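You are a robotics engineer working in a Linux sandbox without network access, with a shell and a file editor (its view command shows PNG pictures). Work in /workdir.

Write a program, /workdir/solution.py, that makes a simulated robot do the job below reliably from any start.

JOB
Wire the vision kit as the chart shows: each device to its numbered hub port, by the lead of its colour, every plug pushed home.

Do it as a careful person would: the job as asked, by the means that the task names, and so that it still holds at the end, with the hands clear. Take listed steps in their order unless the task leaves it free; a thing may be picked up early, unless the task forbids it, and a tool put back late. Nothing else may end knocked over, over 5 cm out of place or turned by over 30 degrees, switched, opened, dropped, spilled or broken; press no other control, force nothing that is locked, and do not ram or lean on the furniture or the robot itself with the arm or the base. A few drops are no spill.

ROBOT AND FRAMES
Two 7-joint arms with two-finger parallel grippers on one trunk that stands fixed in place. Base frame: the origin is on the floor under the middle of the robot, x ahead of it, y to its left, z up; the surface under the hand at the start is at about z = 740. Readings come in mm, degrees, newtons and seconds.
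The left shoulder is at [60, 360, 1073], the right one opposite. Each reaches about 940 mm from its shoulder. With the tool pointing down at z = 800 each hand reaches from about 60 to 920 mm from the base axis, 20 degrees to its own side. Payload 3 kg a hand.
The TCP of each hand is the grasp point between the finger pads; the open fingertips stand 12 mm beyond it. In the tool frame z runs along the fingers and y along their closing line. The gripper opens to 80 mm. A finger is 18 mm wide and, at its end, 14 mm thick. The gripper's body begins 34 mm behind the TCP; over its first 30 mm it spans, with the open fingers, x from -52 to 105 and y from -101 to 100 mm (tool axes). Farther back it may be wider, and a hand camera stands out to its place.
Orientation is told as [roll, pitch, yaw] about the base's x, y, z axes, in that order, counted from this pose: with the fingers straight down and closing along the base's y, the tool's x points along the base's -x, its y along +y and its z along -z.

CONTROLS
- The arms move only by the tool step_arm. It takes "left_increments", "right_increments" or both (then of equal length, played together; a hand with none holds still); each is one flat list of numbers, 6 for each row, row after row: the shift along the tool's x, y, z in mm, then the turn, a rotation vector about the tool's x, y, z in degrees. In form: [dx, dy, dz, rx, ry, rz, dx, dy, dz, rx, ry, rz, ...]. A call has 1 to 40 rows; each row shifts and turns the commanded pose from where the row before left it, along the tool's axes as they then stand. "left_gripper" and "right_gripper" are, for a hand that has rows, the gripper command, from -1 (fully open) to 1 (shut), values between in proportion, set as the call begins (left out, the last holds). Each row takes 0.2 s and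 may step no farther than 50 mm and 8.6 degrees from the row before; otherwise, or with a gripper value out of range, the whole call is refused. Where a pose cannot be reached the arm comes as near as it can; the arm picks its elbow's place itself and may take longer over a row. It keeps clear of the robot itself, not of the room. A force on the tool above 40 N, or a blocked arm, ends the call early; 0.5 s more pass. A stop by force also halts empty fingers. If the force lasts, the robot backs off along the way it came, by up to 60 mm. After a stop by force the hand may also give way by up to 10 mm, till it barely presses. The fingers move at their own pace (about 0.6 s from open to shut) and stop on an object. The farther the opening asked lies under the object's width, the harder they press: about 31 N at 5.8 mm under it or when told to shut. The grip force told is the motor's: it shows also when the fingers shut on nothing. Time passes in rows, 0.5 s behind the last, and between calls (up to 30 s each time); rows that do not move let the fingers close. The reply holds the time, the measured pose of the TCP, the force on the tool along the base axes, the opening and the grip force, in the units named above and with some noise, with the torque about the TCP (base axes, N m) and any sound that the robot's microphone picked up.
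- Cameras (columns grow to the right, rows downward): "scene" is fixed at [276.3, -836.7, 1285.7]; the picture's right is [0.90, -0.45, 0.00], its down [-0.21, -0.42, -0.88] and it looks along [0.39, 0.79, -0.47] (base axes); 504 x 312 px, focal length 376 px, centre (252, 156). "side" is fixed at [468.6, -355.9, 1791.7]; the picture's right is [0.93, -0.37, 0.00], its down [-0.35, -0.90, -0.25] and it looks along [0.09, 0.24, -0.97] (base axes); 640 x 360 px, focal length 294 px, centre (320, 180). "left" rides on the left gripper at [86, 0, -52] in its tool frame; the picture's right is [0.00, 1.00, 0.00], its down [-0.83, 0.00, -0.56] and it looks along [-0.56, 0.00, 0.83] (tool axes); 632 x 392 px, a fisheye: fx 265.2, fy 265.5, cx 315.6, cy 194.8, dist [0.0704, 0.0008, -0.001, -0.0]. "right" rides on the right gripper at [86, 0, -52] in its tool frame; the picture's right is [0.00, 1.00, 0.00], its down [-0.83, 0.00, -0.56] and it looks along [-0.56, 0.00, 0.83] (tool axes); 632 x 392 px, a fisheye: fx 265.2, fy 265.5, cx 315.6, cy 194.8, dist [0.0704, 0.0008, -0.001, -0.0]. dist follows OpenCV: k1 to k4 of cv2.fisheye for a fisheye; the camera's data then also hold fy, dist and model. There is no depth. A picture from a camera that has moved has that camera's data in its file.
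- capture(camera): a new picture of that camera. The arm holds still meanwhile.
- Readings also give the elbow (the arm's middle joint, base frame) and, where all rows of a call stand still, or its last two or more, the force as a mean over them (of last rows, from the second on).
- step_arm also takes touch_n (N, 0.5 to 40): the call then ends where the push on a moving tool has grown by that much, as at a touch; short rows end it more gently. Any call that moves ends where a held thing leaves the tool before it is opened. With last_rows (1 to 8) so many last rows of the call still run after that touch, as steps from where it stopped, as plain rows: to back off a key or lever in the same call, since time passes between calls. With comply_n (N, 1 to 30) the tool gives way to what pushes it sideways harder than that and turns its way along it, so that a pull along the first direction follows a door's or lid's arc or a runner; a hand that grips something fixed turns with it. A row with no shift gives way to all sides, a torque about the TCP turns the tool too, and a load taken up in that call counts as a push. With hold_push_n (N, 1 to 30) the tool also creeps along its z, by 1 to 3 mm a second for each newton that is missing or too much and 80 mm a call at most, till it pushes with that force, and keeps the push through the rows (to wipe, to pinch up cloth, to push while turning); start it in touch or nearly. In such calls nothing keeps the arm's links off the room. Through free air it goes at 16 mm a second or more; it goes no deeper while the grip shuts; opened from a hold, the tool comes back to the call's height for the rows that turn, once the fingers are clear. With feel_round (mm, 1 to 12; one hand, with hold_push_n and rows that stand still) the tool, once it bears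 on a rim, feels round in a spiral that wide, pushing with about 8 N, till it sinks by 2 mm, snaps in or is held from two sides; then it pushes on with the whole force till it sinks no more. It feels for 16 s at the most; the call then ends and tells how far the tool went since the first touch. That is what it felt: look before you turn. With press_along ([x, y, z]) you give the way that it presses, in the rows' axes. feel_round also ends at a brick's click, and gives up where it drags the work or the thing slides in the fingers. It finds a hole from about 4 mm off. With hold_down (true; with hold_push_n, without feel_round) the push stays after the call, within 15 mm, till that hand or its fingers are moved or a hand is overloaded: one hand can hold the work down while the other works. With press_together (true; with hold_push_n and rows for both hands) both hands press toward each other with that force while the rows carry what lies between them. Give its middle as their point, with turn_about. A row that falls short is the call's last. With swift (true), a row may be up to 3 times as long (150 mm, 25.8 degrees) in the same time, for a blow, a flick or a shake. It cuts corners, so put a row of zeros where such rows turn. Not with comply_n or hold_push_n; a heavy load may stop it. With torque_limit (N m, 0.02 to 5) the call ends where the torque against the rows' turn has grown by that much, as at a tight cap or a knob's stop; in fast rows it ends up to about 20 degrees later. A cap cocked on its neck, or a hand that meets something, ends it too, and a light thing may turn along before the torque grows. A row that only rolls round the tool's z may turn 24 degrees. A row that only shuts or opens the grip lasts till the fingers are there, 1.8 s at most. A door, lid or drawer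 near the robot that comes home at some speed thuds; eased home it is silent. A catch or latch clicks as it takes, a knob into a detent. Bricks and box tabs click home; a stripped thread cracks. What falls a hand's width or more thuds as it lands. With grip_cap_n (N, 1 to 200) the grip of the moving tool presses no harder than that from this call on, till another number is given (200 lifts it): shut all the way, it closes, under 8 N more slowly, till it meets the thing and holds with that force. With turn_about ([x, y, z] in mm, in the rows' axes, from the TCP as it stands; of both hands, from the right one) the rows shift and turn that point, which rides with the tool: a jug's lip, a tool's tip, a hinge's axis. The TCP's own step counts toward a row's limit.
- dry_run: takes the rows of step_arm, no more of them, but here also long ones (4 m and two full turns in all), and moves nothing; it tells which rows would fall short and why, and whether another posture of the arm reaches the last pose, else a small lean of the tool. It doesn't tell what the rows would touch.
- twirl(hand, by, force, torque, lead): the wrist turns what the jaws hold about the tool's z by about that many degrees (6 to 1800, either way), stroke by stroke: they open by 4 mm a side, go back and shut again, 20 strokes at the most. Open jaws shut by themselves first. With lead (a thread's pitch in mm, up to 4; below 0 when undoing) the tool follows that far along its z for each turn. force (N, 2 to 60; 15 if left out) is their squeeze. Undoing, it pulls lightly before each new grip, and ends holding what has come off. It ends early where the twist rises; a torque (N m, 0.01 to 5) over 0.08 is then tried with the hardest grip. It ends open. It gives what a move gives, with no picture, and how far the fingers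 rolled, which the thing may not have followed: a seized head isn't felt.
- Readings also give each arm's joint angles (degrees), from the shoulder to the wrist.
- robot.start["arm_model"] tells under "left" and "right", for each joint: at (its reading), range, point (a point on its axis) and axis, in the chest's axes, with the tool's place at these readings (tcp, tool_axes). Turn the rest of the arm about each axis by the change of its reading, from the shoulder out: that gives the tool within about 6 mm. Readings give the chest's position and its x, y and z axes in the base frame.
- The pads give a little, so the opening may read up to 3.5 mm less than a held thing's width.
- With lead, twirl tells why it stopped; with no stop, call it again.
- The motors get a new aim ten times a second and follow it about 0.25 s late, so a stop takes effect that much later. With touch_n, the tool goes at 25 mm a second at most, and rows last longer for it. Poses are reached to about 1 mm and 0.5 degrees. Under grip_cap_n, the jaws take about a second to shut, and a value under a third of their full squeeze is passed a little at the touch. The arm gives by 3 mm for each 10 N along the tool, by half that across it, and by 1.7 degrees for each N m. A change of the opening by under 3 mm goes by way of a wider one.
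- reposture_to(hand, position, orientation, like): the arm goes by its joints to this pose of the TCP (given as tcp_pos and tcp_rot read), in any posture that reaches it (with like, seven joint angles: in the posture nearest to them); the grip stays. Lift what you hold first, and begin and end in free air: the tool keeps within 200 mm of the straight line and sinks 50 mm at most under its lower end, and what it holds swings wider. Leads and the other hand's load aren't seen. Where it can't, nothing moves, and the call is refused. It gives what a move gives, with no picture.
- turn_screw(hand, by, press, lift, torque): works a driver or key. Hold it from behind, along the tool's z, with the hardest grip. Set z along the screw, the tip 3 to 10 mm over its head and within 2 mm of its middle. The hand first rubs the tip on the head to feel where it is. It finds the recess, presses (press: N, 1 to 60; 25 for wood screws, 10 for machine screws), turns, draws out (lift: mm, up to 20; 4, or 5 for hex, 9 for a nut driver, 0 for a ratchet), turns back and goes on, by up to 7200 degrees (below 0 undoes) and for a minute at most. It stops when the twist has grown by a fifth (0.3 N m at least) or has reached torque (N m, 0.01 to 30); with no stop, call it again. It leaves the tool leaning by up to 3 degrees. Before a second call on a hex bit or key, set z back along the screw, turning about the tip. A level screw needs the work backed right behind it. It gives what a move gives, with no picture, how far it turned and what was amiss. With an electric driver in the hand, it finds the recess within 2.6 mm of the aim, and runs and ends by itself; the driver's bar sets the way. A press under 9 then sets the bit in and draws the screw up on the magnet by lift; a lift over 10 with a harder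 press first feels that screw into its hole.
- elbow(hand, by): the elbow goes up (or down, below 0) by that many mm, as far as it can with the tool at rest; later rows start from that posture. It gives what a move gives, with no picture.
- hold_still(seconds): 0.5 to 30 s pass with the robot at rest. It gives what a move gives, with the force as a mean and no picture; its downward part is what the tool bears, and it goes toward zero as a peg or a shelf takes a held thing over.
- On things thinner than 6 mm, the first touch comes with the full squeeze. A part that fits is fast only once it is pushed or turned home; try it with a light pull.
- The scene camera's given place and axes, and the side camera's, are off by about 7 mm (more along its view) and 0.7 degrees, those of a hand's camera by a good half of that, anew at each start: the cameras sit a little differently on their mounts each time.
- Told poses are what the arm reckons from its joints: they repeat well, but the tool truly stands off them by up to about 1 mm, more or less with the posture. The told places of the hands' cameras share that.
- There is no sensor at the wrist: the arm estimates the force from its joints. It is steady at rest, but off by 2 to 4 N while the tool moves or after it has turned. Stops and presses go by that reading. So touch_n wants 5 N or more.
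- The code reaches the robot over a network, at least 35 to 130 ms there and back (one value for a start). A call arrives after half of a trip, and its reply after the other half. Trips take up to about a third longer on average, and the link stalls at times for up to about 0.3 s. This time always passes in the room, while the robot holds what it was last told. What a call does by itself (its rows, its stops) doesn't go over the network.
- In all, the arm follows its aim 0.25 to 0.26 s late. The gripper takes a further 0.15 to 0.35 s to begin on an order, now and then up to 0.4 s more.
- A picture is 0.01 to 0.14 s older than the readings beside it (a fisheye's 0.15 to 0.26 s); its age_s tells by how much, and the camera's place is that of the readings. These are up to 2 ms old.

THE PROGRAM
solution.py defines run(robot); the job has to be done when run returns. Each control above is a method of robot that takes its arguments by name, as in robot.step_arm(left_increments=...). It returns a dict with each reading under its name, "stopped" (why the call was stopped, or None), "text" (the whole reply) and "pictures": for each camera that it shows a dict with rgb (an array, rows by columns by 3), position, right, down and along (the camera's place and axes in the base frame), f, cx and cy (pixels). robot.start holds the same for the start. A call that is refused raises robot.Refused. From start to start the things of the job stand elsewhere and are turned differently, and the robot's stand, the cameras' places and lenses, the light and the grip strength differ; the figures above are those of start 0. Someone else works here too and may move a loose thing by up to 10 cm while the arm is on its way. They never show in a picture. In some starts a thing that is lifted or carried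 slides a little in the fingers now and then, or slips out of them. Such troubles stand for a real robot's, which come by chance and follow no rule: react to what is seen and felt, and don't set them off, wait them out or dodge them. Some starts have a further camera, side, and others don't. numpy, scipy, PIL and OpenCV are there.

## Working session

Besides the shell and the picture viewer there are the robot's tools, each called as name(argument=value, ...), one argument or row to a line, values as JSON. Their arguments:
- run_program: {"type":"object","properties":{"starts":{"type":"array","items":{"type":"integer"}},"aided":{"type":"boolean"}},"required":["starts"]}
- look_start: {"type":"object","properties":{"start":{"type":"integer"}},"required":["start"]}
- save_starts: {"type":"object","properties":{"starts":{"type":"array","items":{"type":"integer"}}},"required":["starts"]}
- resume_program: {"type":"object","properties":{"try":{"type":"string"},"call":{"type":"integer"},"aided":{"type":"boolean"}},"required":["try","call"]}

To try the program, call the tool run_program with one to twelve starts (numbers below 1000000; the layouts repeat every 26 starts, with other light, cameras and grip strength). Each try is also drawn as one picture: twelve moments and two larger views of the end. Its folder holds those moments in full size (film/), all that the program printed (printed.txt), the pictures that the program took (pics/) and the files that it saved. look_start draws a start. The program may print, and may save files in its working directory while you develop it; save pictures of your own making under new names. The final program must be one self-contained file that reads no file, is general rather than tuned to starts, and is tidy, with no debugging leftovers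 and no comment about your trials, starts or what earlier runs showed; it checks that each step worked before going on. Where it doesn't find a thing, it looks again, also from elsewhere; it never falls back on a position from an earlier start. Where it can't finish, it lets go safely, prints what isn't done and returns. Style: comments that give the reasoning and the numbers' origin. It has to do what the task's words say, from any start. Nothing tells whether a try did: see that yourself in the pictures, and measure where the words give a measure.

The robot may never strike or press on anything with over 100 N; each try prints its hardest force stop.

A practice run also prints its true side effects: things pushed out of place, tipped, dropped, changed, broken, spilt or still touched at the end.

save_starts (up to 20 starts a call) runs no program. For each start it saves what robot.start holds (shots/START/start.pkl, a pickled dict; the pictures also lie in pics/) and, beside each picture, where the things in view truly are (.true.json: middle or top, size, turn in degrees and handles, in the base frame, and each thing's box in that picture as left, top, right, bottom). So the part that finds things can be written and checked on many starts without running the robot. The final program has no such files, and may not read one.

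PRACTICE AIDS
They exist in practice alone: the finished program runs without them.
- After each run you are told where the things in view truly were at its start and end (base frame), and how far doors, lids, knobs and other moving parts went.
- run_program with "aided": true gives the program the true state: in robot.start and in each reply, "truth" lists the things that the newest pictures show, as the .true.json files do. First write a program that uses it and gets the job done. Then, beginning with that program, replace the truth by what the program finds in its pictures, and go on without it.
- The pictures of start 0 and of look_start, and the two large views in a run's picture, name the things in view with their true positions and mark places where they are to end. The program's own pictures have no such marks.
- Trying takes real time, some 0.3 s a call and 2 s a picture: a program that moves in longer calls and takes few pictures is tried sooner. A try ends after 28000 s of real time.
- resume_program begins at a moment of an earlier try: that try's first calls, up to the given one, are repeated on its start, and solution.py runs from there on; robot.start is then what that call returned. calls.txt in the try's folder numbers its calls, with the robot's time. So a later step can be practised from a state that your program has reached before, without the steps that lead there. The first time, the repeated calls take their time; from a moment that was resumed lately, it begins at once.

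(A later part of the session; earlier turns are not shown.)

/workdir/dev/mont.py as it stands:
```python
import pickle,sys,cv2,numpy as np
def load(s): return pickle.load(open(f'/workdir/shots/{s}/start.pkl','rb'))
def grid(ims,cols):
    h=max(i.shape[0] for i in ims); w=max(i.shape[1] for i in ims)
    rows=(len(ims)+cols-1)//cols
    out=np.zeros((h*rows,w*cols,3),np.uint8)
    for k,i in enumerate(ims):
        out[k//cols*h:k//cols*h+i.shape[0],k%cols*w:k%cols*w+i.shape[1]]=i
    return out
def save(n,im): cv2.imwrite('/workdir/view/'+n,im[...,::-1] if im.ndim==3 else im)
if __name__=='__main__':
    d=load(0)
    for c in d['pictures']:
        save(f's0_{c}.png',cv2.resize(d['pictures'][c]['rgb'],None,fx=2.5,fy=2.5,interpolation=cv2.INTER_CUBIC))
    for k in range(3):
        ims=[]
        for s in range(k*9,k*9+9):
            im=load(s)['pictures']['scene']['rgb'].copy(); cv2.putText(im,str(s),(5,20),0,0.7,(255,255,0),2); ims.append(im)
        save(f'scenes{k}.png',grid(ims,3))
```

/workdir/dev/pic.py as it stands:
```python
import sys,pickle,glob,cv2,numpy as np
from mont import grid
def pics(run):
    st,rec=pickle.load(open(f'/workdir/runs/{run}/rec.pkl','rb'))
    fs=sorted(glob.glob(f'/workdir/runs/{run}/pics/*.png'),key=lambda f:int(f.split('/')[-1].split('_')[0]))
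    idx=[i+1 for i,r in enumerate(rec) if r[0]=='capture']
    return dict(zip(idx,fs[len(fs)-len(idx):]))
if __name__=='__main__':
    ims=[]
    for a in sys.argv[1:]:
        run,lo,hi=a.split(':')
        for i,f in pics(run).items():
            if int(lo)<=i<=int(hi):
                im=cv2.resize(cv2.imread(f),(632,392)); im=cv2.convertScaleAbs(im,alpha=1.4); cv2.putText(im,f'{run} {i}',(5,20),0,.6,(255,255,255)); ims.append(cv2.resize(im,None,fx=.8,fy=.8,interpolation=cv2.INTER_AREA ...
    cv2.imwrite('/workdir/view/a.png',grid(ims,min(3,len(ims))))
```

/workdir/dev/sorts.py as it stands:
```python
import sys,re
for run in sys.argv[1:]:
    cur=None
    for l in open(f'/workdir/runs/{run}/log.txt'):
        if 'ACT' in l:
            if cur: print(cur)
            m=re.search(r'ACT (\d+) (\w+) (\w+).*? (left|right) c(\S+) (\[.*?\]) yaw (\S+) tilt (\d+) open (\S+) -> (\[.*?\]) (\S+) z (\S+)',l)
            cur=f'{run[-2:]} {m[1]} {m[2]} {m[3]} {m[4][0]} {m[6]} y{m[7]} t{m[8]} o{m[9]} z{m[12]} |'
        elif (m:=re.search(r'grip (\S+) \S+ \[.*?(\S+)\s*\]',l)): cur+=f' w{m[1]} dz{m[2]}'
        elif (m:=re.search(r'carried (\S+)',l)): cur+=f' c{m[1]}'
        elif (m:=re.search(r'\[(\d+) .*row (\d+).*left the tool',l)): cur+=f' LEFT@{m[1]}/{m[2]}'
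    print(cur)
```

View /workdir/view/acts1.png

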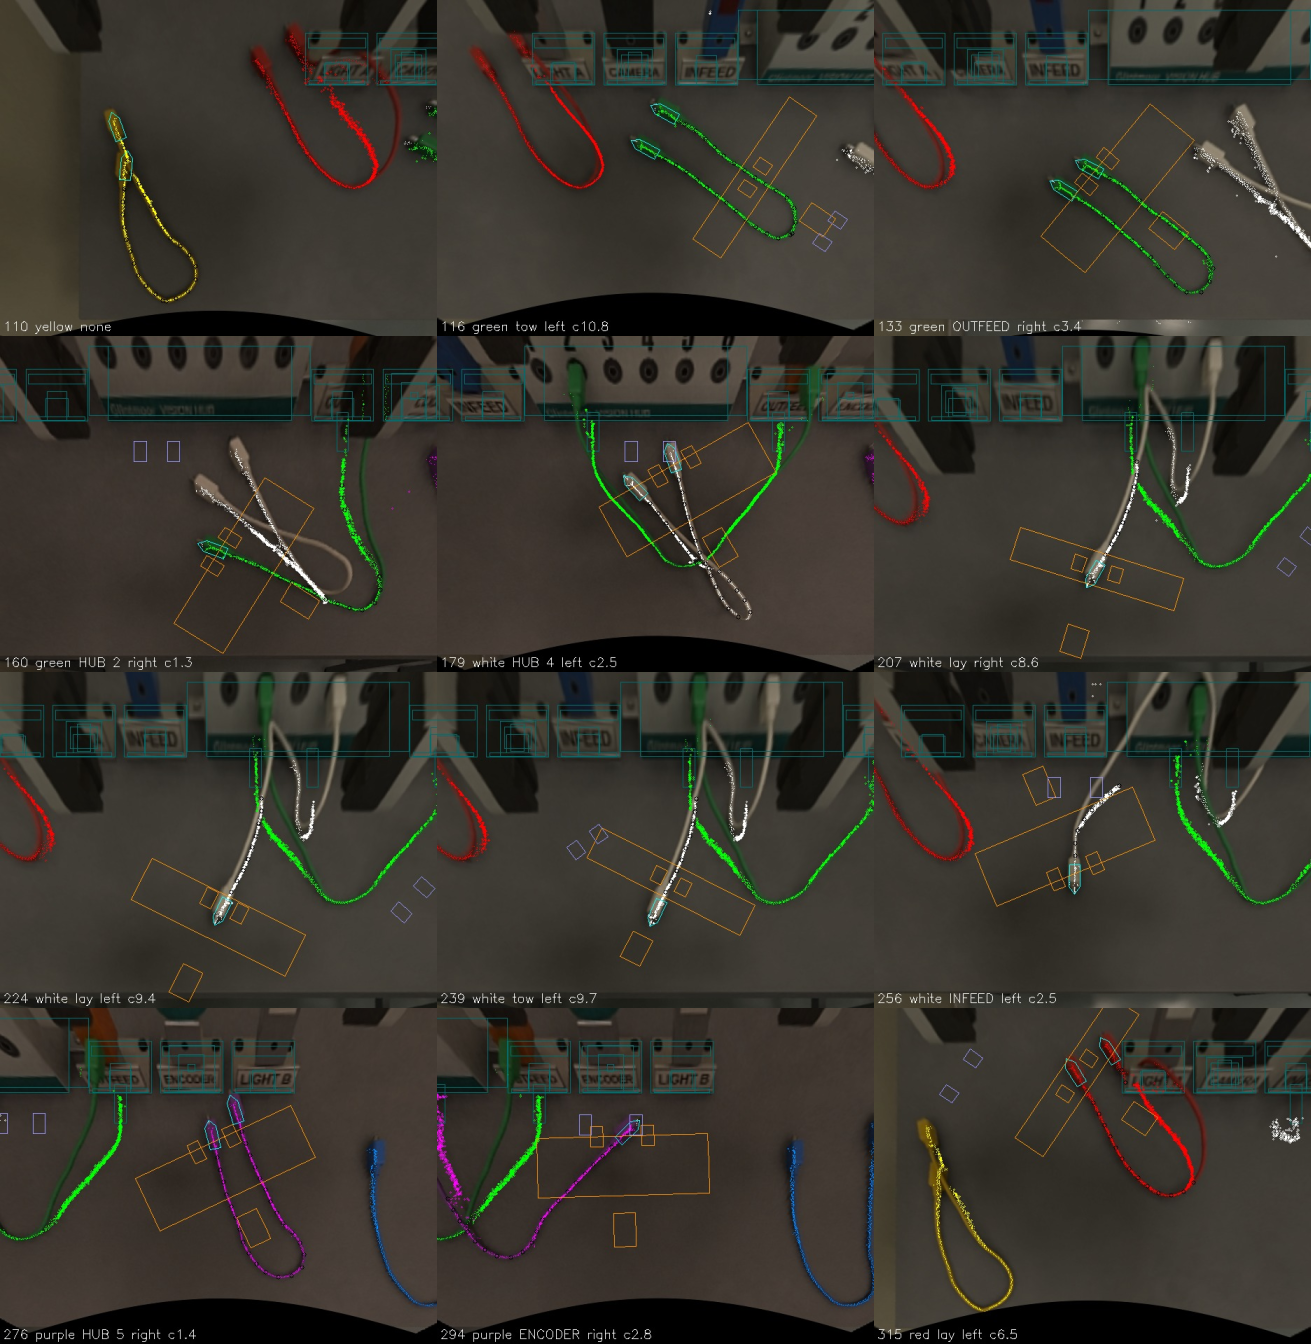

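View /workdir/view/acts.png

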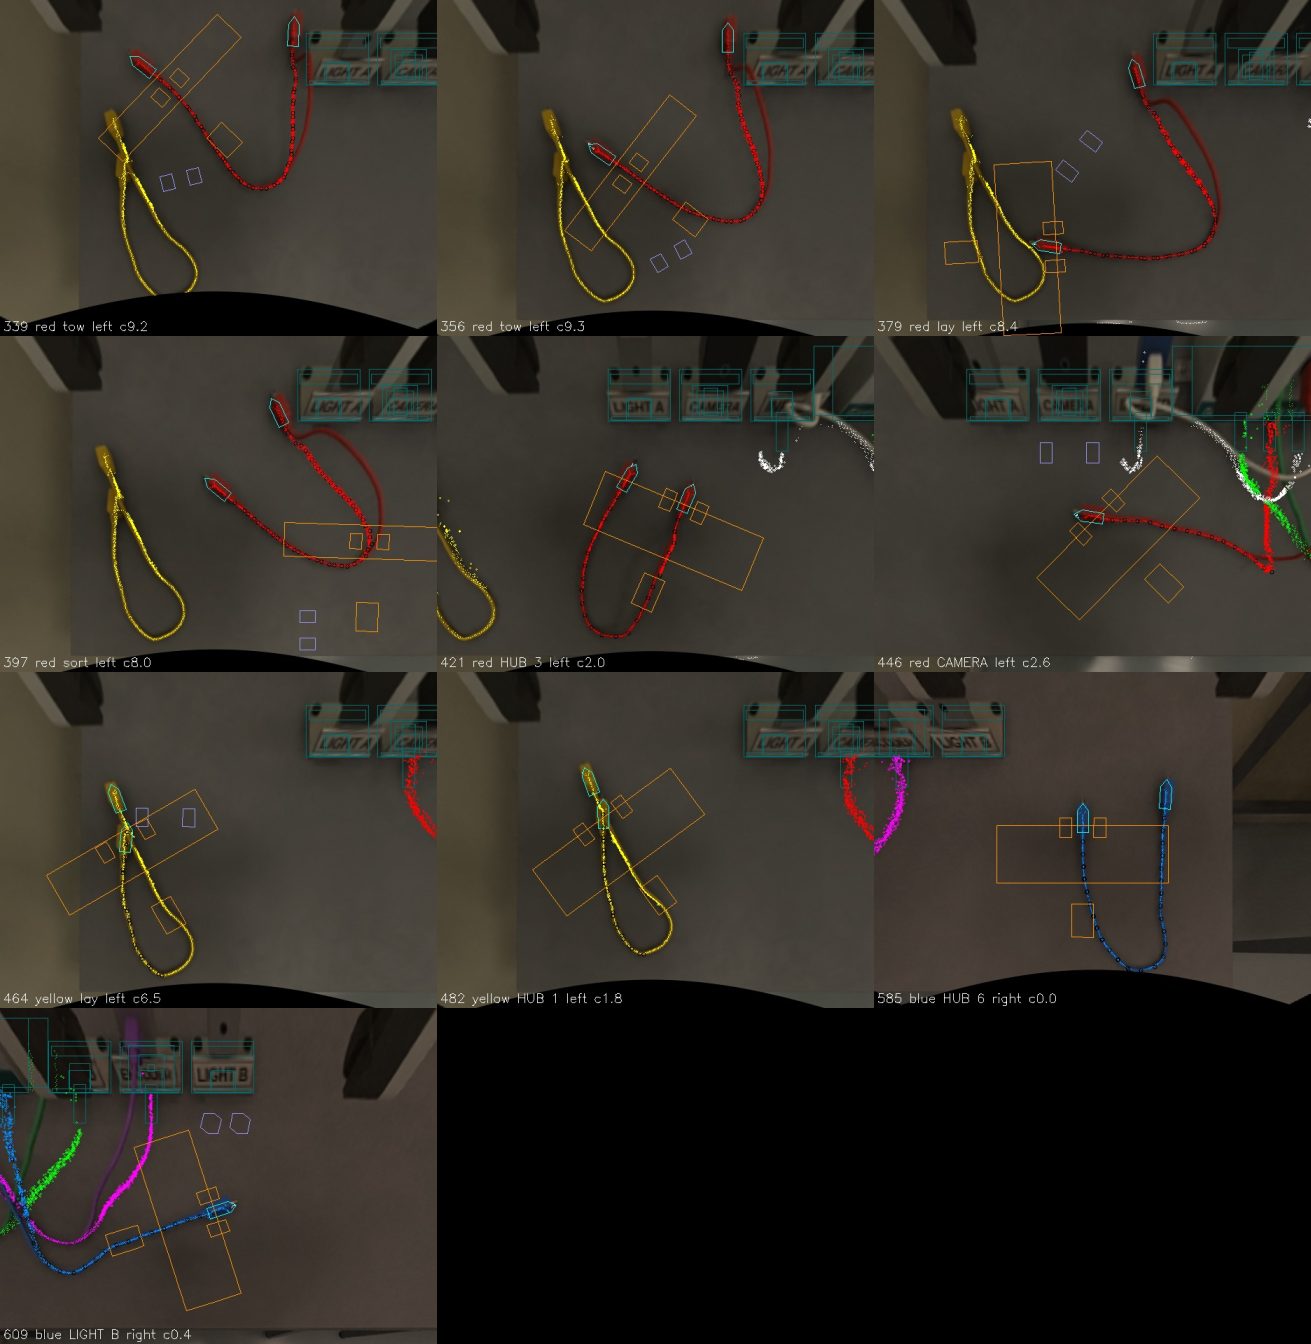

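```bash
cd /workdir/dev && python3 pic.py 016_start20:80:100 016_start20:483:503; python3 sorts.py 016_start{0,3,4,5,6,10,11,12,15,16,20,22} | cut -c1-200
```

```text
t0 55 blue sort r [-166.3 -334.4   13.4] y-73 t0 o18.0 z260.0 | w2.9 dz-0.5 c2.7
t0 85 yellow sort l [-250.    62.    13.4] y-31 t0 o18.0 z260.0 | w3.2 dz-0.3 c3.1
t0 116 green sort r [-146.4   64.4   13.4] y-32 t0 o25.5 z260.0 | w3.2 dz-0.3 c3.1
t0 135 green HUB r [-161.7 -120.8   16.3] y-39 t25 o41.12 z200.0 | w12.2 dz0.2
t0 153 green OUTFEED r [ -67.3 -141.6   16.1] y-33 t25 o31.04 z80.0 | w12.2 dz-0.7
t0 171 white HUB l [-48.  -25.   16.2] y6 t28 o31.04 z440.0 | w12.2 dz-1.3
t0 199 white INFEED l [-153.4  215.2   16.1] y61 t25 o31.04 z80.0 | w12.2 dz0.1
t0 218 purple tow r [-147.4 -384.    14.2] y42 t0 o18.0 z25.0 | w3.2 dz-0.5 c3.2
t0 235 purple tow r [-206.4 -345.5   18.7] y13 t0 o18.0 z25.0 | w2.6 dz0. c2.6
t0 252 purple sort r [-274.8 -529.6   13.4] y-3 t0 o18.0 z265.0 | w2.6 dz-0.5 c2.6
t0 276 purple HUB r [ -97.5 -282.    16.6] y-37 t25 o46.16 z200.0 | w28.2 dz0.1
t0 291 purple HUB r [-100.  -284.1   16.1] y-36 t25 o46.16 z200.0 | w27.5 dz0.3
t0 306 purple HUB r [-102.6 -286.2   16.1] y-25 t25 o35.12 z200.0 | w12.2 dz-0.2
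t0 324 purple ENCODER r [ -87.4 -268.1   16.2] y-17 t28 o41.12 z80.0 | w12.1 dz-0.8
t0 344 red HUB l [-168.7  329.1   16.1] y14 t25 o26.0 z200.0 | w12.2 dz-0.2
t0 368 red CAMERA l [-170.8  158.6   16.2] y45 t28 o36.08 z80.0 | w12.2 dz0.2
t0 387 blue HUB r [ -85.8 -483.7   16.1] y12 t25 o26.0 z200.0 | w12.2 dz-1.1
t0 412 blue LIGHT r [-142.4 -315.3   16.1] y-59 t25 o31.04 z80.0 | w12.2 dz-0.2
t0 431 yellow HUB l [-86.5 482.1  16.1] y2 t25 o26.0 z200.0 | w12.1 dz-0.8
t0 456 yellow LIGHT l [-138.4  319.    16.1] y56 t25 o31.04 z80.0 | w12.1 dz-0.3
t3 55 blue sort r [-212.8 -296.9   13.4] y-80 t0 o18.0 z260.0 | w3.1 dz0.2 c2.7
t3 86 yellow sort l [-238.3   16.9   13.4] y-97 t0 o18.0 z260.0 | w2.7 dz-0.7 c2.7
t3 117 green OUTFEED l [-36.8 191.   16.2] y3 t28 o31.04 z200.0 | w12.1 dz-0.3
t3 141 green HUB r [-134.2   13.8   16.1] y86 t25 o31.04 z80.0 | w12.5 dz-1.
t3 161 white HUB l [-90.4 -62.1  16.1] y31 t25 o26.0 z440.0 | w12.1 dz0.2
t3 188 white INFEED l [-179.7  222.4   16.7] y69 t25 o31.04 z80.0 | w12.1 dz0.3
t3 207 purple HUB r [ -61.  -259.1   16.1] y31 t25 o30.08 z200.0 | w12.1 dz0.4
t3 225 purple ENCODER r [ -48.2 -245.5   16.2] y-3 t28 o41.12 z80.0 | w12.1 dz0.
t3 244 red lay l [ 23.9 404.7  16.1] y-87 t25 o31.04 z25.0 | w12.5 dz0.2 c12.5
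t3 261 red tow l [-73.3 439.4  13.4] y-12 t0 o18.0 z25.0 | w2.3 dz-0.2 c2.3
t3 278 red lay l [-172.6  359.1   15. ] y0 t12 o26.0 z25.0 | w12.5 dz-0.3 c12.5
t3 295 red HUB l [-126.5  243.5   16.1] y-112 t25 o31.04 z440.0 | w12.5 dz-0.8
t3 315 red CAMERA l [-92.4 268.3  16.3] y24 t28 o41.12 z80.0 | w12.1 dz0.1
t3 334 blue HUB r [ -92.1 -479.3   16.1] y-1 t25 o26.0 z200.0 | w12.1 dz-0.4
t3 359 blue LIGHT r [-138.1 -322.3   16.1] y-59 t25 o31.04 z80.0 | w12.1 dz0.2
t3 378 yellow HUB l [-54.6 513.3  16.1] y-8 t25 o26.0 z200.0 | w12.1 dz-0.4
t3 402 yellow tow l [-189.3  163.8   13.4] y28 t0 o31.5 z25.0 | w2.7 dz-0.1 c2.7
t3 419 yellow LIGHT l [-195.3  175.8   16.1] y61 t25 o20.0 z80.0 | w12.1 dz-0.2
t4 55 blue sort r [-191.2 -241.5   13.4] y80 t0 o18.0 z265.0 | w2.9 dz-0.2 c2.9
t4 86 yellow sort l [-206.3  -62.    13.4] y-4 t0 o18.0 z260.0 | w3.0 dz-0. c3.0
t4 117 green OUTFEED r [-34.4 165.2  16.1] y1 t25 o26.0 z200.0 | w12.3 dz-0.8
t4 150 white HUB l [-71.2 -40.1  16.5] y35 t25 o25.04 z440.0 | w12.3 dz0.1
t4 170 green HUB l [-104.    38.    16.1] y7 t25 o40.16 z80.0 | w12.3 dz-0.6
t4 197 white INFEED l [-151.8  225.4   16.2] y68 t25 o31.04 z80.0 | w12.3 dz-0.5
t4 216 purple tow r [-113.8 -188.8   13.4] y-6 t0 o18.0 z25.0 | w3.2 dz0.2 c3.2
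t4 234 purple tow r [-129.5 -197.4   13.4] y4 t0 o18.0 z25.0 | w3.0 dz-0.2 c3.0
t4 252 purple HUB r [ -98.3 -169.1   16.1] y50 t25 o41.12 z200.0 | w12.2 dz-0.3
t4 270 purple ENCODER r [ -46.5 -231.4   16.1] y0 t25 o41.12 z80.0 | w12.2 dz-0.3
t4 295 red tow l [-125.8  -38.6   13.4] y-56 t0 o25.5 z25.0 | w3.0 dz-0.6 c3.0
t4 313 red tow l [-174.4  -70.7   15. ] y-73 t12 o25.5 z50.0 | w3.4 dz-0.4 c3.4
t4 333 red tow r [-266.  -151.4   13.4] y-56 t0 o18.0 z25.0 | w3.0 dz-0.3 c3.0
t4 356 green HUB r [-116.1  -32.    16.1] y34 t25 o26.0 z200.0 | w12.3 dz-0.5
t4 380 red tow r [-195.4 -192.9   13.4] y-61 t0 o18.0 z25.0 | w2.9 dz-0.3 c2.9
t4 397 green tow r [-185.2  -63.    13.4] y63 t0 o18.0 z25.0 | w3.2 dz-0.8 c3.2
t4 414 green tow r [-193.   -39.4   13.4] y-59 t0 o18.0 z25.0 | w3.0 dz0.1 c3.0
t4 431 green OUTFEED r [-189.7 -114.8   16.1] y-49 t25 o36.08 z80.0 | w12.5 dz-0.2
t4 449 red sort l [-279.8  -89.7   13.4] y42 t0 o18.0 z295.0 | w3.2 dz0.7 c3.0
t4 475 red sort l [-264.8  396.3   13.4] y31 t0 o25.5 z260.0 | w3.0 dz0.4 c3.0
t4 492 red lay l [-130.7  322.8   16.1] y-34 t25 o46.16 z25.0 | w12.3 dz-0.8 c12.3
t4 516 red HUB l [-87.  230.5  16.1] y-12 t25 o26.0 z200.0 | w12.3 dz-0.8
t4 541 red CAMERA l [-152.4  197.5   16.2] y75 t28 o36.08 z80.0 | w12.2 dz-0.1
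t4 560 blue HUB r [ -94.3 -473.    16.2] y4 t25 o26.0 z200.0 | w12.3 dz0.1
t4 585 blue LIGHT r [-142.4 -316.2   16.1] y-59 t25 o31.04 z80.0 | w12.3 dz0.1
t4 604 yellow HUB l [-85.1 481.7  16.1] y0 t25 o26.0 z200.0 | w12.2 dz-0.2
t4 629 yellow LIGHT l [-139.2  328.4   16.1] y48 t25 o36.08 z80.0 | w12.3 dz0.1
t5 55 blue sort r [-176.2 -263.    13.4] y-88 t0 o18.0 z260.0 | w2.7 dz-0.3 c2.5
t5 86 yellow sort l [-261.1   49.3   13.4] y-37 t0 o18.0 z260.0 | w2.4 dz-0.3 c2.2
t5 116 green sort r [-163.5   40.1   41.9] y64 t0 o18.0 z260.0 | w2.9 dz0. c2.9
t5 141 green OUTFEED r [ -94.1 -132.7   16.2] y-22 t28 o41.12 z440.0 | w12.2 dz-0.5
t5 161 green HUB r [-171.7  -90.8   17.5] y62 t25 o31.04 z80.0 | w12.2 dz-0.3
t5 180 white sort r [-213.1 -130.6   15. ] y80 t12 o18.0 z260.0 | w2.5 dz0.3 c2.2
t5 205 white HUB l [-52.1 180.5  17.5] y6 t25 o26.0 z200.0 | w12.0 dz-0.5
t5 223 white INFEED l [-67.3 199.7  16.1] y42 t25 o31.04 z80.0 | w12.0 dz-0.7
t5 242 purple HUB r [-107.7 -272.6   16.1] y28 t25 o26.0 z200.0 | w12.0 dz-0.
t5 260 purple ENCODER r [ -89.9 -272.7   16.1] y-57 t25 o26.0 z80.0 | w12.0 dz-0.3
t5 280 red HUB l [-123.8  306.4   16.1] y60 t25 o26.0 z200.0 | w12.0 dz-0.2
t5 305 red CAMERA l [-174.3  156.4   16.2] y70 t28 o20.0 z80.0 | w12.0 dz-0.1
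t5 324 blue HUB r [ -91.3 -477.3   16.1] y1 t25 o26.0 z200.0 | w12.0 dz-0.5
t5 348 blue LIGHT r [-141.2 -312.9   16.1] y-57 t25 o31.04 z80.0 | w12.0 dz-0.4
t5 367 yellow HUB l [-88.1 481.   16.4] y2 t25 o26.0 z200.0 | w12.0 dz-0.7
t5 392 yellow LIGHT l [-141.5  320.9   16.1] y55 t25 o31.04 z80.0 | w12.2 dz-0.4
t6 55 blue sort r [-197.2 -273.7   13.4] y-77 t0 o18.0 z260.0 | w2.6 dz-0.3 c2.6
t6 87 yellow sort l [-265.6  -11.2   13.4] y-106 t0 o18.0 z265.0 | w3.1 dz-0.4 c3.1
t6 118 green HUB r [-67.6 164.9  16.2] y26 t28 o41.12 z440.0 | w12.2 dz0.
t6 146 green OUTFEED r [-171.9 -186.4   16.1] y-68 t25 o31.04 z80.0 | w12.2 dz-0.2
t6 164 white HUB l [-63.7 -44.4  16.4] y19 t25 o26.0 z440.0 | w12.2 dz0.2
t6 192 white INFEED l [-134.   222.5   16.1] y57 t25 o31.04 z80.0 | w12.2 dz-0.3
t6 211 purple tow r [-147.1 -258.4   13.4] y3 t0 o18.0 z25.0 | w3.1 dz-0.7 c3.1
t6 228 purple HUB r [-127.6 -244.5   17.5] y-4 t25 o26.0 z200.0 | w12.2 dz-0.6
t6 246 purple ENCODER r [ -88.8 -254.5   16.2] y-27 t28 o36.08 z80.0 | w12.2 dz0.1
t6 266 red HUB l [-198.9  276.7   16.1] y6 t25 o26.0 z200.0 | w12.2 dz-0.4
t6 290 red CAMERA l [-178.3  167.8   16.2] y60 t28 o31.04 z80.0 | w12.2 dz0.
t6 309 blue HUB r [ -91.3 -479.5   16.2] y0 t25 o26.0 z200.0 | w12.2 dz-0.2
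t6 334 blue LIGHT r [-142.8 -323.3   16.1] y-72 t25 o26.0 z80.0 | w12.2 dz-0.2
t6 353 yellow HUB l [-53.2 534.9  16.1] y4 t25 o26.0 z200.0 | w12.2 dz-0.2
t6 377 yellow LIGHT l [-151.9  325.5   16.1] y64 t25 o31.04 z80.0 | w12.2 dz-0.8
10 55 blue sort r [-178.6 -322.8   13.4] y-44 t0 o25.5 z265.0 | w2.4 dz-0.1 c2.2
10 80 yellow sort l [-212.6  -56.2   13.4] y2 t0 o18.0 z260.0 | w2.7 dz-0.2 c2.7
10 110 green OUTFEED r [-192.3  101.3   16.1] y6 t25 o26.0 z200.0 | w12.0 dz0.1
10 137 green HUB r [-168.9  -33.3   16.1] y105 t25 o41.12 z80.0 | w12.0 dz0.4
10 155 white tow r [-100.9  -81.9   15. ] y26 t12 o18.0 z50.0 | w2.2 dz-0.4 c2.2
10 173 white INFEED l [-133.2  -28.6   16.9] y29 t25 o26.0 z200.0 | w12.0 dz0.1
10 193 white HUB r [-77.3 -60.5  16.9] y-26 t25 o36.08 z80.0 | w12.0 dz-0.3
10 217 green OUTFEED r [-172.1 -172.8   16.1] y-60 t25 o31.04 z80.0 | w12.0 dz-0.4
10 236 purple HUB r [ -86.6 -274.9   16.2] y39 t25 o31.04 z440.0 | w12.3 dz-0.8
10 262 purple ENCODER r [-187.8 -280.7   16.1] y-71 t25 o31.04 z80.0 | w12.0 dz-0.2
10 281 red HUB l [-131.3  299.8   16.1] y27 t25 o26.0 z200.0 | w12.0 dz-0.4
10 305 red CAMERA l [-168.7  159.6   16.2] y44 t28 o36.08 z80.0 | w12.0 dz-0.7
10 323 yellow HUB l [-89.4 473.4  16.3] y-5 t25 o26.0 z200.0 | w12.0 dz0.
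10 348 yellow LIGHT l [-141.1  329.3   16.1] y71 t25 o26.0 z80.0 | w12.0 dz-0.4
10 367 blue HUB r [-105.8 -482.2   16.2] y39 t25 o26.0 z200.0 | w12.0 dz-0.2
10 391 blue LIGHT r [-164.1 -298.5   16.2] y-52 t25 o26.0 z80.0 | w12.0 dz0.1
11 55 blue sort r [-197.2 -264.5   13.4] y89 t0 o18.0 z265.0 | w3.0 dz-0.5 c3.0
11 85 yellow sort l [-244.9   21.4   13.4] y-39 t0 o31.5 z270.0 |
11 100 yellow sort l [-209.9    0.9   13.4] y-25 t0 o31.5 z280.0 |
11 114 yellow sort l [-244.3   33.7   13.4] y-59 t0 o31.5 z260.0 | w3.0 dz1.2 c3.0
11 145 green OUTFEED r [-150.5  105.9   16.1] y60 t25 o26.0 z200.0 | w12.0 dz-0.3
11 173 green HUB r [-189.1  -34.9   16.1] y77 t25 o26.0 z80.0 | w12.0 dz-0.2
11 192 white tow r [-124.5  -49.    13.4] y69 t0 o18.0 z25.0 | w2.5 dz-0.2 c2.5
11 209 white INFEED r [-119.8  -54.    16.4] y74 t25 o26.0 z200.0 | w12.0 dz-0.6
11 228 white tow r [-129.2   38.    26.2] y-24 t0 o18.0 z50.0 | w2.5 dz0.2 c2.5
11 245 white lay r [-92.8 -24.7  15.7] y-20 t12 o36.08 z25.0 | w12.2 dz0.2 c12.2
11 262 white HUB r [-121.8  -64.2   18.2] y-39 t25 o36.08 z80.0 | w12.2 dz-0.5
11 281 purple HUB r [-129.6 -267.1   16.1] y38 t25 o26.0 z200.0 | w12.0 dz-0.3
11 299 purple ENCODER r [ -93.2 -267.9   16.3] y-31 t25 o36.08 z80.0 | w12.2 dz-0.1
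11 318 red HUB l [-87.9 343.4  16.1] y53 t25 o26.0 z200.0 | w12.2 dz-0.4
11 343 red CAMERA l [-163.4  162.1   16.2] y55 t28 o31.04 z80.0 | w12.0 dz-0.3
11 363 blue HUB r [ -95.1 -478.6   16.1] y34 t25 o26.0 z200.0 | w12.2 dz-0.7
11 387 blue LIGHT r [-168.8 -302.4   16.1] y-58 t25 o26.0 z80.0 | w12.2 dz-0.3
11 407 yellow HUB l [-59.4 512.2  17. ] y-5 t25 o26.0 z200.0 | w12.0 dz0.1
11 431 yellow LIGHT l [-155.   324.7   16.1] y65 t25 o31.04 z80.0 | w12.2 dz-0.
12 55 blue sort r [-202.  -317.1   15. ] y-79 t12 o18.0 z260.0 | w3.0 dz-0.3 c3.0
12 86 yellow sort l [-220.   -38.5   15. ] y-66 t12 o18.0 z260.0 | w2.7 dz0.2 c2.3
12 118 green HUB r [-58.9 215.4  16.1] y37 t25 o41.12 z440.0 | w12.3 dz-0.6
12 147 green OUTFEED r [-156.5 -157.2   16.1] y-50 t25 o26.0 z80.0 | w12.3 dz0.2
12 166 white INFEED r [-100.7   -6.9   16.6] y32 t25 o20.0 z200.0 | w12.3 dz-0.6
12 184 white lay r [-57.6 -19.1  18.1] y-1 t25 o41.12 z50.0 | w12.3 dz-0.1 c12.3
12 201 white HUB r [-93.7 -57.7  16.2] y-54 t25 o20.0 z80.0 | w12.3 dz-0.1
12 219 purple HUB r [ -70.9 -296.2   16.2] y39 t25 o31.04 z440.0 | w12.3 dz-0.6
12 246 purple ENCODER r [-186.8 -283.4   16.1] y-72 t25 o31.04 z80.0 | w12.3 dz-0.4
12 265 red lay l [-38.1 386.2  16.1] y13 t25 o26.0 z25.0 | w12.3 dz-1.2 c12.3
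12 289 red HUB r [-92.  223.7  16.1] y-47 t25 o26.0 z200.0 | w12.3 dz-0.2
12 315 red CAMERA l [-142.6  215.2   16.2] y53 t28 o31.04 z80.0 | w12.3 dz0.1
12 335 blue HUB r [ -89.5 -481.    16.7] y-2 t25 o26.0 z200.0 | w12.2 dz-0.1
12 359 blue LIGHT r [-136.8 -310.7   16.1] y-60 t25 o31.04 z80.0 | w12.3 dz-0.4
12 378 yellow HUB l [-71.  539.6  16.2] y53 t25 o26.0 z200.0 | w12.2 dz-0.3
12 403 yellow tow l [-162.2  195.8   15. ] y-63 t12 o31.5 z25.0 | w2.9 dz0.2 c2.9
12 420 yellow LIGHT l [-190.8  254.5   16.1] y59 t25 o31.04 z80.0 | w12.2 dz-0.3
15 55 blue sort r [-215.8 -224.6   13.4] y71 t0 o18.0 z260.0 | w3.1 dz-0.6 c2.7
15 86 yellow sort l [-216.1  -49.5   15. ] y-35 t12 o25.5 z270.0 | w2.7 dz0. c2.7
15 111 green OUTFEED r [-166.8   65.5   16.1] y65 t25 o31.04 z200.0 | w12.1 dz0.1
15 131 green HUB r [-204.1   66.7   16.1] y81 t25 o31.04 z80.0 | w12.1 dz-0.5
15 151 white HUB l [-65.6 -48.6  16.7] y28 t25 o25.04 z440.0 | w12.1 dz-0.
15 179 white INFEED l [-150.3  215.8   16.4] y66 t25 o31.04 z80.0 | w12.1 dz0.
15 198 purple HUB r [ -71.4 -278.    16.1] y33 t25 o30.08 z440.0 | w12.1 dz0.
15 223 purple ENCODER r [-184.9 -283.3   16.1] y-71 t25 o31.04 z80.0 | w12.1 dz-0.3
15 242 red HUB l [-36.9 355.7  16.3] y6 t25 o36.08 z200.0 | w12.5 dz-0.7
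15 267 red CAMERA l [-149.6  176.6   16.2] y63 t28 o26.0 z80.0 | w12.1 dz-0.7
15 287 blue HUB r [ -94.8 -472.9   16.7] y1 t25 o26.0 z200.0 | w12.1 dz-0.5
15 311 blue LIGHT r [-141.3 -316.1   16.1] y-58 t25 o31.04 z80.0 | w12.1 dz0.1
15 330 yellow HUB l [-53.4 522.8  18. ] y-3 t25 o26.0 z200.0 | w12.1 dz-0.1
15 354 yellow LIGHT l [-147.8  331.7   16.1] y63 t25 o31.04 z80.0 | w12.1 dz-0.
16 55 blue sort r [-213.7 -225.4   13.4] y76 t0 o18.0 z260.0 | w3.3 dz0.3 c3.3
16 87 yellow sort l [-210.1  -44.9   13.4] y-7 t0 o18.0 z260.0 | w3.0 dz-0.4 c3.0
16 117 green OUTFEED l [-71.  199.2  16.2] y46 t28 o26.0 z440.0 | w12.2 dz-0.7
16 142 green HUB l [-176.    56.8   16.1] y67 t25 o31.04 z80.0 | w12.2 dz0.1
16 160 white INFEED l [-80.5 -22.6  17. ] y39 t25 o26.0 z200.0 | w12.2 dz-0.4
16 179 white lay l [-57.1 -27.1  18.2] y3 t12 o41.12 z25.0 | w12.5 dz-0. c12.5
16 196 white HUB l [-108.2  -66.2   17.5] y-60 t25 o26.0 z80.0 | w12.5 dz-0.
16 215 red tow l [-56.6 250.7  15. ] y-4 t12 o18.0 z25.0 | w3.3 dz-0.3 c3.3
16 232 red HUB l [-94.2 194.8  16.4] y-17 t25 o35.12 z200.0 | w12.2 dz-0.6
16 250 red lay l [-80.2 264.   15.1] y57 t12 o36.08 z50.0 | w12.5 dz-1.2 c12.5
16 268 red CAMERA l [-116.3  285.4   16.2] y87 t28 o31.04 z80.0 | w12.2 dz-0.4
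16 288 purple HUB r [ -70.5 -293.3   16.7] y31 t25 o31.04 z200.0 | w12.2 dz-0.9
16 306 purple ENCODER r [ -58.9 -271.1   16.2] y0 t28 o46.16 z80.0 | w12.2 dz0.
16 324 blue HUB r [ -90.7 -476.7   16.1] y3 t25 o26.0 z200.0 | w12.5 dz-0.5
16 348 blue LIGHT r [-148.3 -331.6   16.1] y-65 t25 o31.04 z80.0 | w12.2 dz-0.1
16 367 yellow HUB l [-85.7 477.9  16.5] y-1 t25 o26.0 z200.0 | w12.2 dz-0.4
16 391 yellow LIGHT l [-140.1  327.5   16.1] y59 t25 o31.04 z80.0 | w12.2 dz-0.
20 55 blue sort r [-184.8 -322.2   13.4] y-73 t0 o18.0 z265.0 | w2.8 dz-0.5 c2.8
20 86 yellow sort l [-168.   -32.8   13.4] y-62 t0 o25.5 z270.0 | w3.0 dz0.5 c2.0
20 116 green tow l [-110.7  112.1   13.4] y56 t0 o18.0 z25.0 | w2.8 dz-0.1 c2.8
20 133 green OUTFEED r [-104.5  121.2   16.1] y50 t25 o25.04 z200.0 | w12.0 dz-0.3
20 160 green HUB r [-157.2  -26.5   16.1] y58 t25 o25.04 z80.0 | w12.0 dz-0.7
20 179 white HUB l [-56.2 -46.5  16.1] y30 t25 o31.04 z440.0 | w12.0 dz0.
20 207 white lay r [-177.    90.7   18.3] y-17 t0 o31.04 z50.0 | w16.8 dz-0.2
20 224 white lay l [-178.5   88.2   19.8] y-26 t12 o26.0 z50.0 | w16.5 dz-0.4
20 239 white tow l [-149.    72.6   23.1] y-27 t0 o18.0 z25.0 | w2.8 dz-0.4 c2.8
20 256 white INFEED l [-135.6  170.7   16.1] y-157 t25 o36.08 z80.0 | w12.2 dz-0.6
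20 276 purple HUB r [ -62.7 -282.3   16.5] y25 t25 o31.04 z200.0 | w12.0 dz-0.1
20 294 purple ENCODER r [ -53.6 -268.7   16.2] y2 t28 o46.16 z80.0 | w12.0 dz0.1
20 315 red lay l [ 19.3 430.7  13.4] y56 t0 o36.08 z25.0 | w12.0 dz0.2 c12.0
20 339 red tow l [ -4.2 539.2  13.4] y46 t0 o18.0 z25.0 | w2.5 dz-0.6 c2.5
20 356 red tow l [-105.7  511.5   13.4] y52 t0 o18.0 z25.0 | w2.5 dz-0.6 c2.5
20 379 red lay l [-193.9  496.5   16.6] y-87 t25 o31.04 z25.0 | w12.5 dz0.2 c12.5
20 397 red sort l [-144.4  291.3   13.4] y-2 t0 o18.0 z260.0 | w2.5 dz0.1 c2.5
20 421 red HUB l [-103.8  287.2   16.9] y-23 t25 o26.0 z440.0 | w12.2 dz-0.1
20 446 red CAMERA l [-116.4  220.9   16.2] y45 t28 o41.12 z80.0 | w12.0 dz0.5
20 464 yellow lay l [-101.2  591.7   15. ] y30 t12 o41.12 z25.0 | w12.2 dz0.1 c12.2
20 482 yellow HUB l [-77.6 543.9  16.1] y36 t25 o41.12 z200.0 | w12.2 dz-0.4
20 585 blue HUB r [ -86.3 -470.    16.1] y0 t25 o26.0 z200.0 | w12.0 dz-0.3
20 609 blue LIGHT r [-143.1 -327.5   16.1] y-72 t25 o26.0 z80.0 | w12.2 dz-0.4
22 55 blue sort r [-253.1 -153.8   13.4] y33 t0 o18.0 z270.0 | w3.0 dz0.8 c2.7
22 87 yellow sort l [-197.3  -16.3   13.4] y-71 t0 o18.0 z265.0 | w2.7 dz-0.1 c3.0
22 117 green OUTFEED l [-53.2 185.9  16.2] y23 t28 o46.16 z200.0 | w12.2 dz-0.6
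22 141 green HUB l [-150.6    0.1   16.1] y66 t25 o26.0 z80.0 | w12.2 dz-0.7
22 159 white sort l [-235.7 -108.1   13.4] y-27 t0 o18.0 z260.0 | w2.7 dz-0.6 c2.7
22 184 white HUB l [-96.6 107.7  16.9] y-21 t25 o26.0 z440.0 | w12.2 dz-0.6
22 209 white INFEED l [-181.4  221.5   16.1] y65 t25 o31.04 z80.0 | w12.2 dz0.
22 228 purple HUB r [ -45.5 -247.1   16.8] y18 t25 o26.0 z200.0 | w12.2 dz-0.
22 246 purple ENCODER r [ -47.2 -259.4   16.1] y5 t25 o46.16 z80.0 | w12.2 dz0.3
22 265 red sort l [-108.6  168.    13.4] y-58 t0 o18.0 z260.0 | w2.7 dz-0.3 c2.7
22 290 red CAMERA l [-97.7 397.   16.2] y-96 t28 o36.08 z440.0 | w12.2 dz0.2
22 316 red tow l [-101.1  178.8   19.4] y-65 t0 o25.5 z50.0 | w2.7 dz0.3 c2.7
22 334 red tow l [-177.9  156.9   13.4] y60 t0 o18.0 z25.0 | w2.3 dz-0.9 c2.3
22 351 red tow l [-162.7  145.8   13.4] y48 t0 o18.0 z25.0 | w2.3 dz0.1 c2.3
22 368 red HUB l [-178.2  156.5   16.1] y-88 t25 o31.04 z80.0 | w12.2 dz0.2
22 387 yellow HUB l [-59.4 495.2  17.5] y29 t25 o26.0 z200.0 | w12.2 dz-0.5
22 411 yellow lay l [-152.6  258.9   15. ] y-79 t12 o31.04 z50.0 | w12.2 dz0.3 c12.2
22 428 yellow LIGHT l [-114.   329.2   16.1] y88 t25 o26.0 z80.0 | w12.2 dz-0.5
22 447 blue HUB r [ -97.6 -478.1   16.2] y4 t25 o26.0 z200.0 | w12.2 dz-0.1
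22 471 blue LIGHT r [-141.2 -309.4   16.1] y-63 t25 o31.04 z80.0 | w12.2 dz-0.7
```

View /workdir/view/a.png

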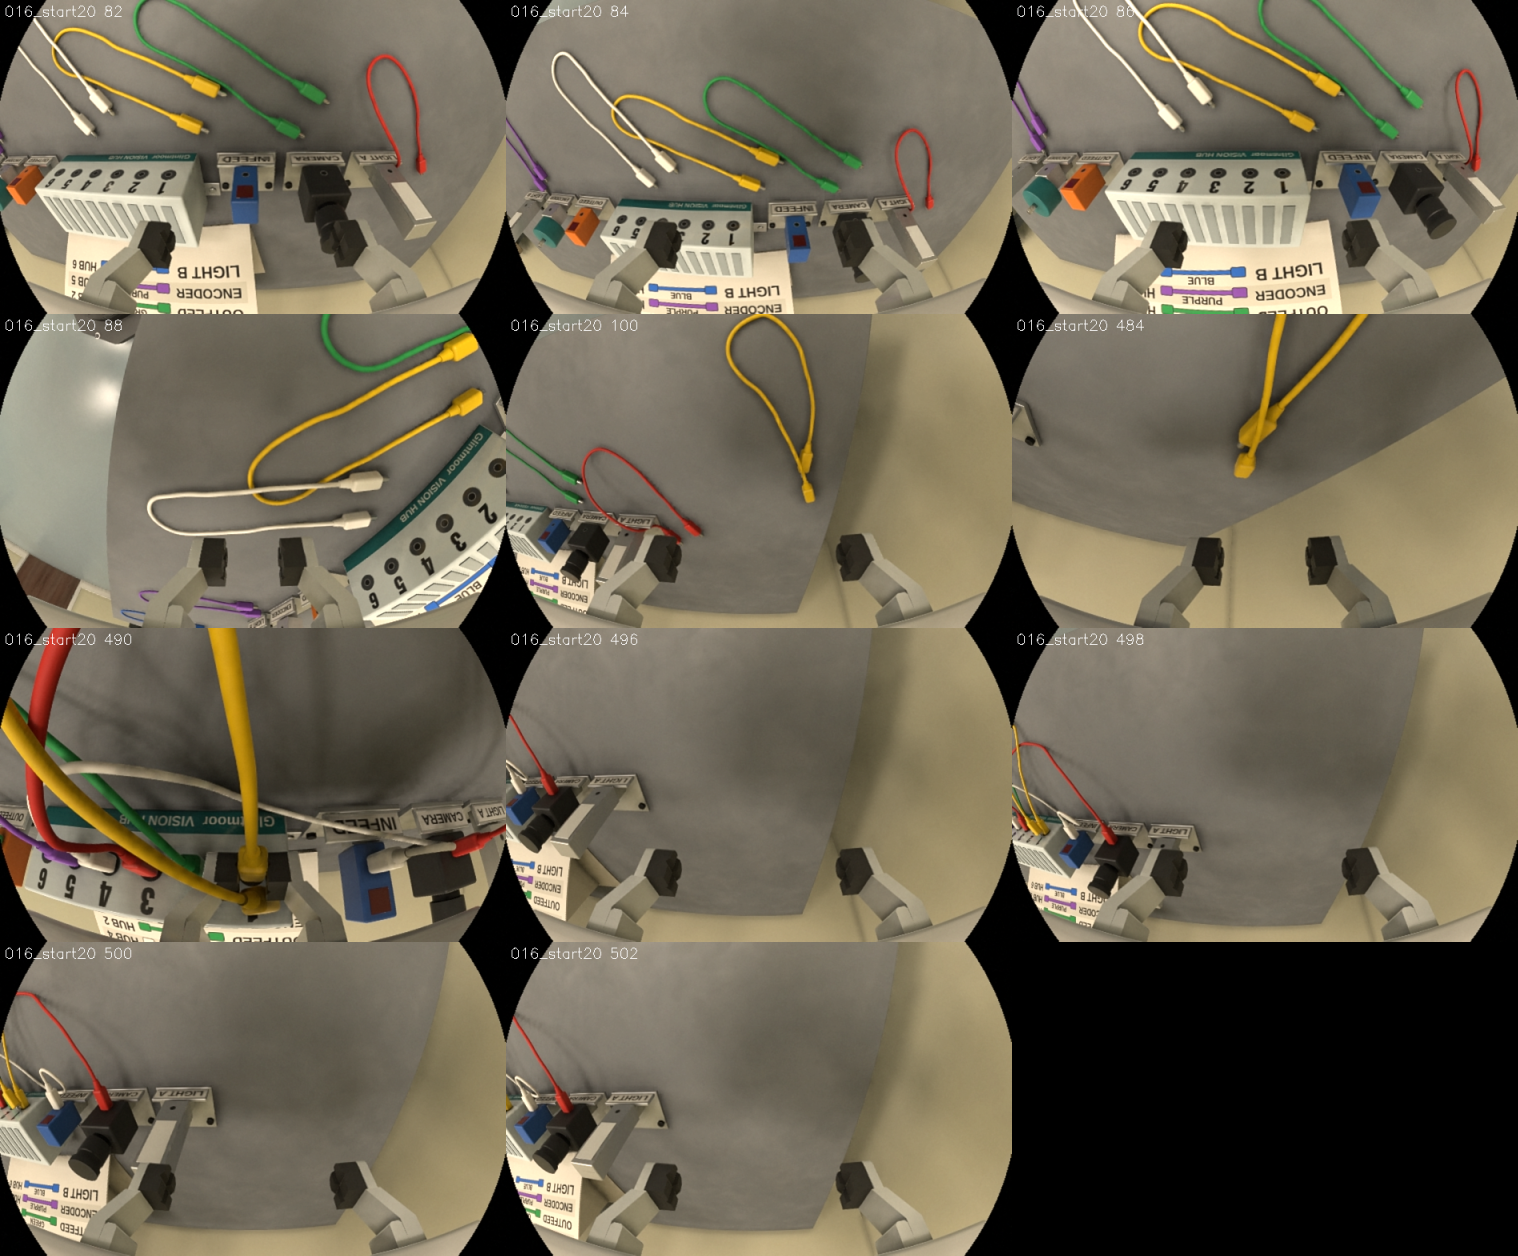

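```bash
cd /workdir/dev && cat t_top.py | head -40; cat replay.py; ls ../shots/4 ../shots/4/pics; cat t_plan.py
```

```text
import json,glob,numpy as np, sol as S, pickle, types, cv2
from mont import grid
ims=[]
for s in range(26):
    j=S.Job(types.SimpleNamespace(start=pickle.load(open(f'/workdir/shots/{s}/start.pkl','rb')))); j.find_kit()
    k=.40; W,H=int(1300*k),int(440*k)
    pts=S.lattice(130-np.arange(H)/k,650-np.arange(W)/k,[2])
    out=np.zeros((H,W,3),np.uint8); best=np.full((H,W),1e9)
    for v in j.first_views:
        px=np.float32(v.project(pts)).reshape(H,W,2)
        im=cv2.remap(v.rgb,px,None,1); hid=cv2.remap(v.hidden.astype(np.uint8),px,None,0,borderValue=1)>0
        d=S.length(pts-v.camera.at).reshape(H,W)+1e5*hid
        im=np.clip(im*(100/np.median(im[~hid])),0,255).astype(np.uint8)
        out[d<best]=im[d<best]; best=np.minimum(best,d)
    cv2.putText(out,f'{s} hub{j.hands[0].kit.at[1]:.0f}',(3,14),0,.5,(255,255,255))
    ims.append(out[...,::-1])
cv2.imwrite('/workdir/view/a.png',grid(ims,3))
import pickle,glob,cv2,numpy as np,sys
class Refused(Exception): pass
class End(BaseException): pass
def load_rec(run):
    run=run if run.startswith('/') else '/workdir/runs/'+run
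    start,rec=pickle.load(open(run+'/rec.pkl','rb'))
    files={c:sorted(glob.glob(f'{run}/pics/*_{c}.png'),key=lambda f:int(f.split('/')[-1].split('_')[0])) for c in('left','right','scene','side')}
    need={c:sum(isinstance(q,dict) and c in q['pictures'] for _,_,q in rec) for c in files}
    files={c:f[len(f)-need[c]:] for c,f in files.items()}
    for n,kw,q in rec:
        if isinstance(q,dict):
            for c,p in q['pictures'].items(): p['file']=files[c].pop(0)
    return start,rec
def with_rgb(q):
    return {**q,'pictures':{c:{**p,'rgb':cv2.imread(p['file'])[...,::-1].copy()} for c,p in q['pictures'].items()}}
class Replay:
    replay=True; Refused=Refused
    def __init__(s,run,stop=None): s.start,s.rec=load_rec(run); s.k=0; s.stop=stop or len(s.rec)
    def __getattr__(s,n):
        def f(**kw):
            if s.k>=s.stop: raise End()
            m,kw0,q=s.rec[s.k]; s.k+=1
            if m!=n: print('DIVERGED at',s.k,m,n); raise End()
            if isinstance(q,str): raise Refused(q)
            return with_rgb(q)
        return f
def all_views(run,S,kit=None):
    """Every hand picture of a run as a View, keyed by call number."""
    r=Replay(run); kit=kit or S.Pose([790,0,740])
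    hands={n:S.Hand(r,n,kit) for n in('left','right')}; views={}
    for k,(n,kw,q) in enumerate(r.rec):
        if isinstance(q,str): continue
        if n=='capture' and kw['camera'] in hands:
            c=kw['camera']; views[k+1]=S.View(hands[c],with_rgb(q)['pictures'][c]); views[k+1].truth=q.get('truth')
        elif n!='capture' and 'left_tcp_pos' in q:
            for h in hands.values(): h.reply=q
    return r,hands,views
../shots/4:
pics
start.pkl

../shots/4/pics:
000_left.json
000_left.png
000_left.true.json
000_right.json
000_right.png
000_right.true.json
000_scene.json
000_scene.png
000_scene.true.json
000_side.json
000_side.png
000_side.true.json
import sys,sol as S,numpy as np,time
from replay import *
S._OUT='/tmp/'
for run in sys.argv[1:]:
    r=Replay(run,56); j=S.Job(r); L=S.log; S.log=lambda *a:None
    j.find_kit(); j.read_wiring([v for h in j.hands[::-1] for v in j.calibrate_hand(h)])
    scans={}
    for y in j.hand.side*np.array([310,105,-105,-310]): scans[y]=j.scan(-70,y)
    j.in_the_way={'yellow','blue'}
    for c,y in (('yellow',105),('blue',-105),('green',105),('red',310),('purple',-310)):
        scans[y][c].plugs; S.log=lambda *a:print(run,c,*a); t=time.time()
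        if scans[y][c].plugs: S.Planner(j,scans[y],c).best()
        S.log=lambda *a:None
```

```bash
cd /workdir/dev && python3 t_top.py >/dev/null
```

```text
(no output)
```

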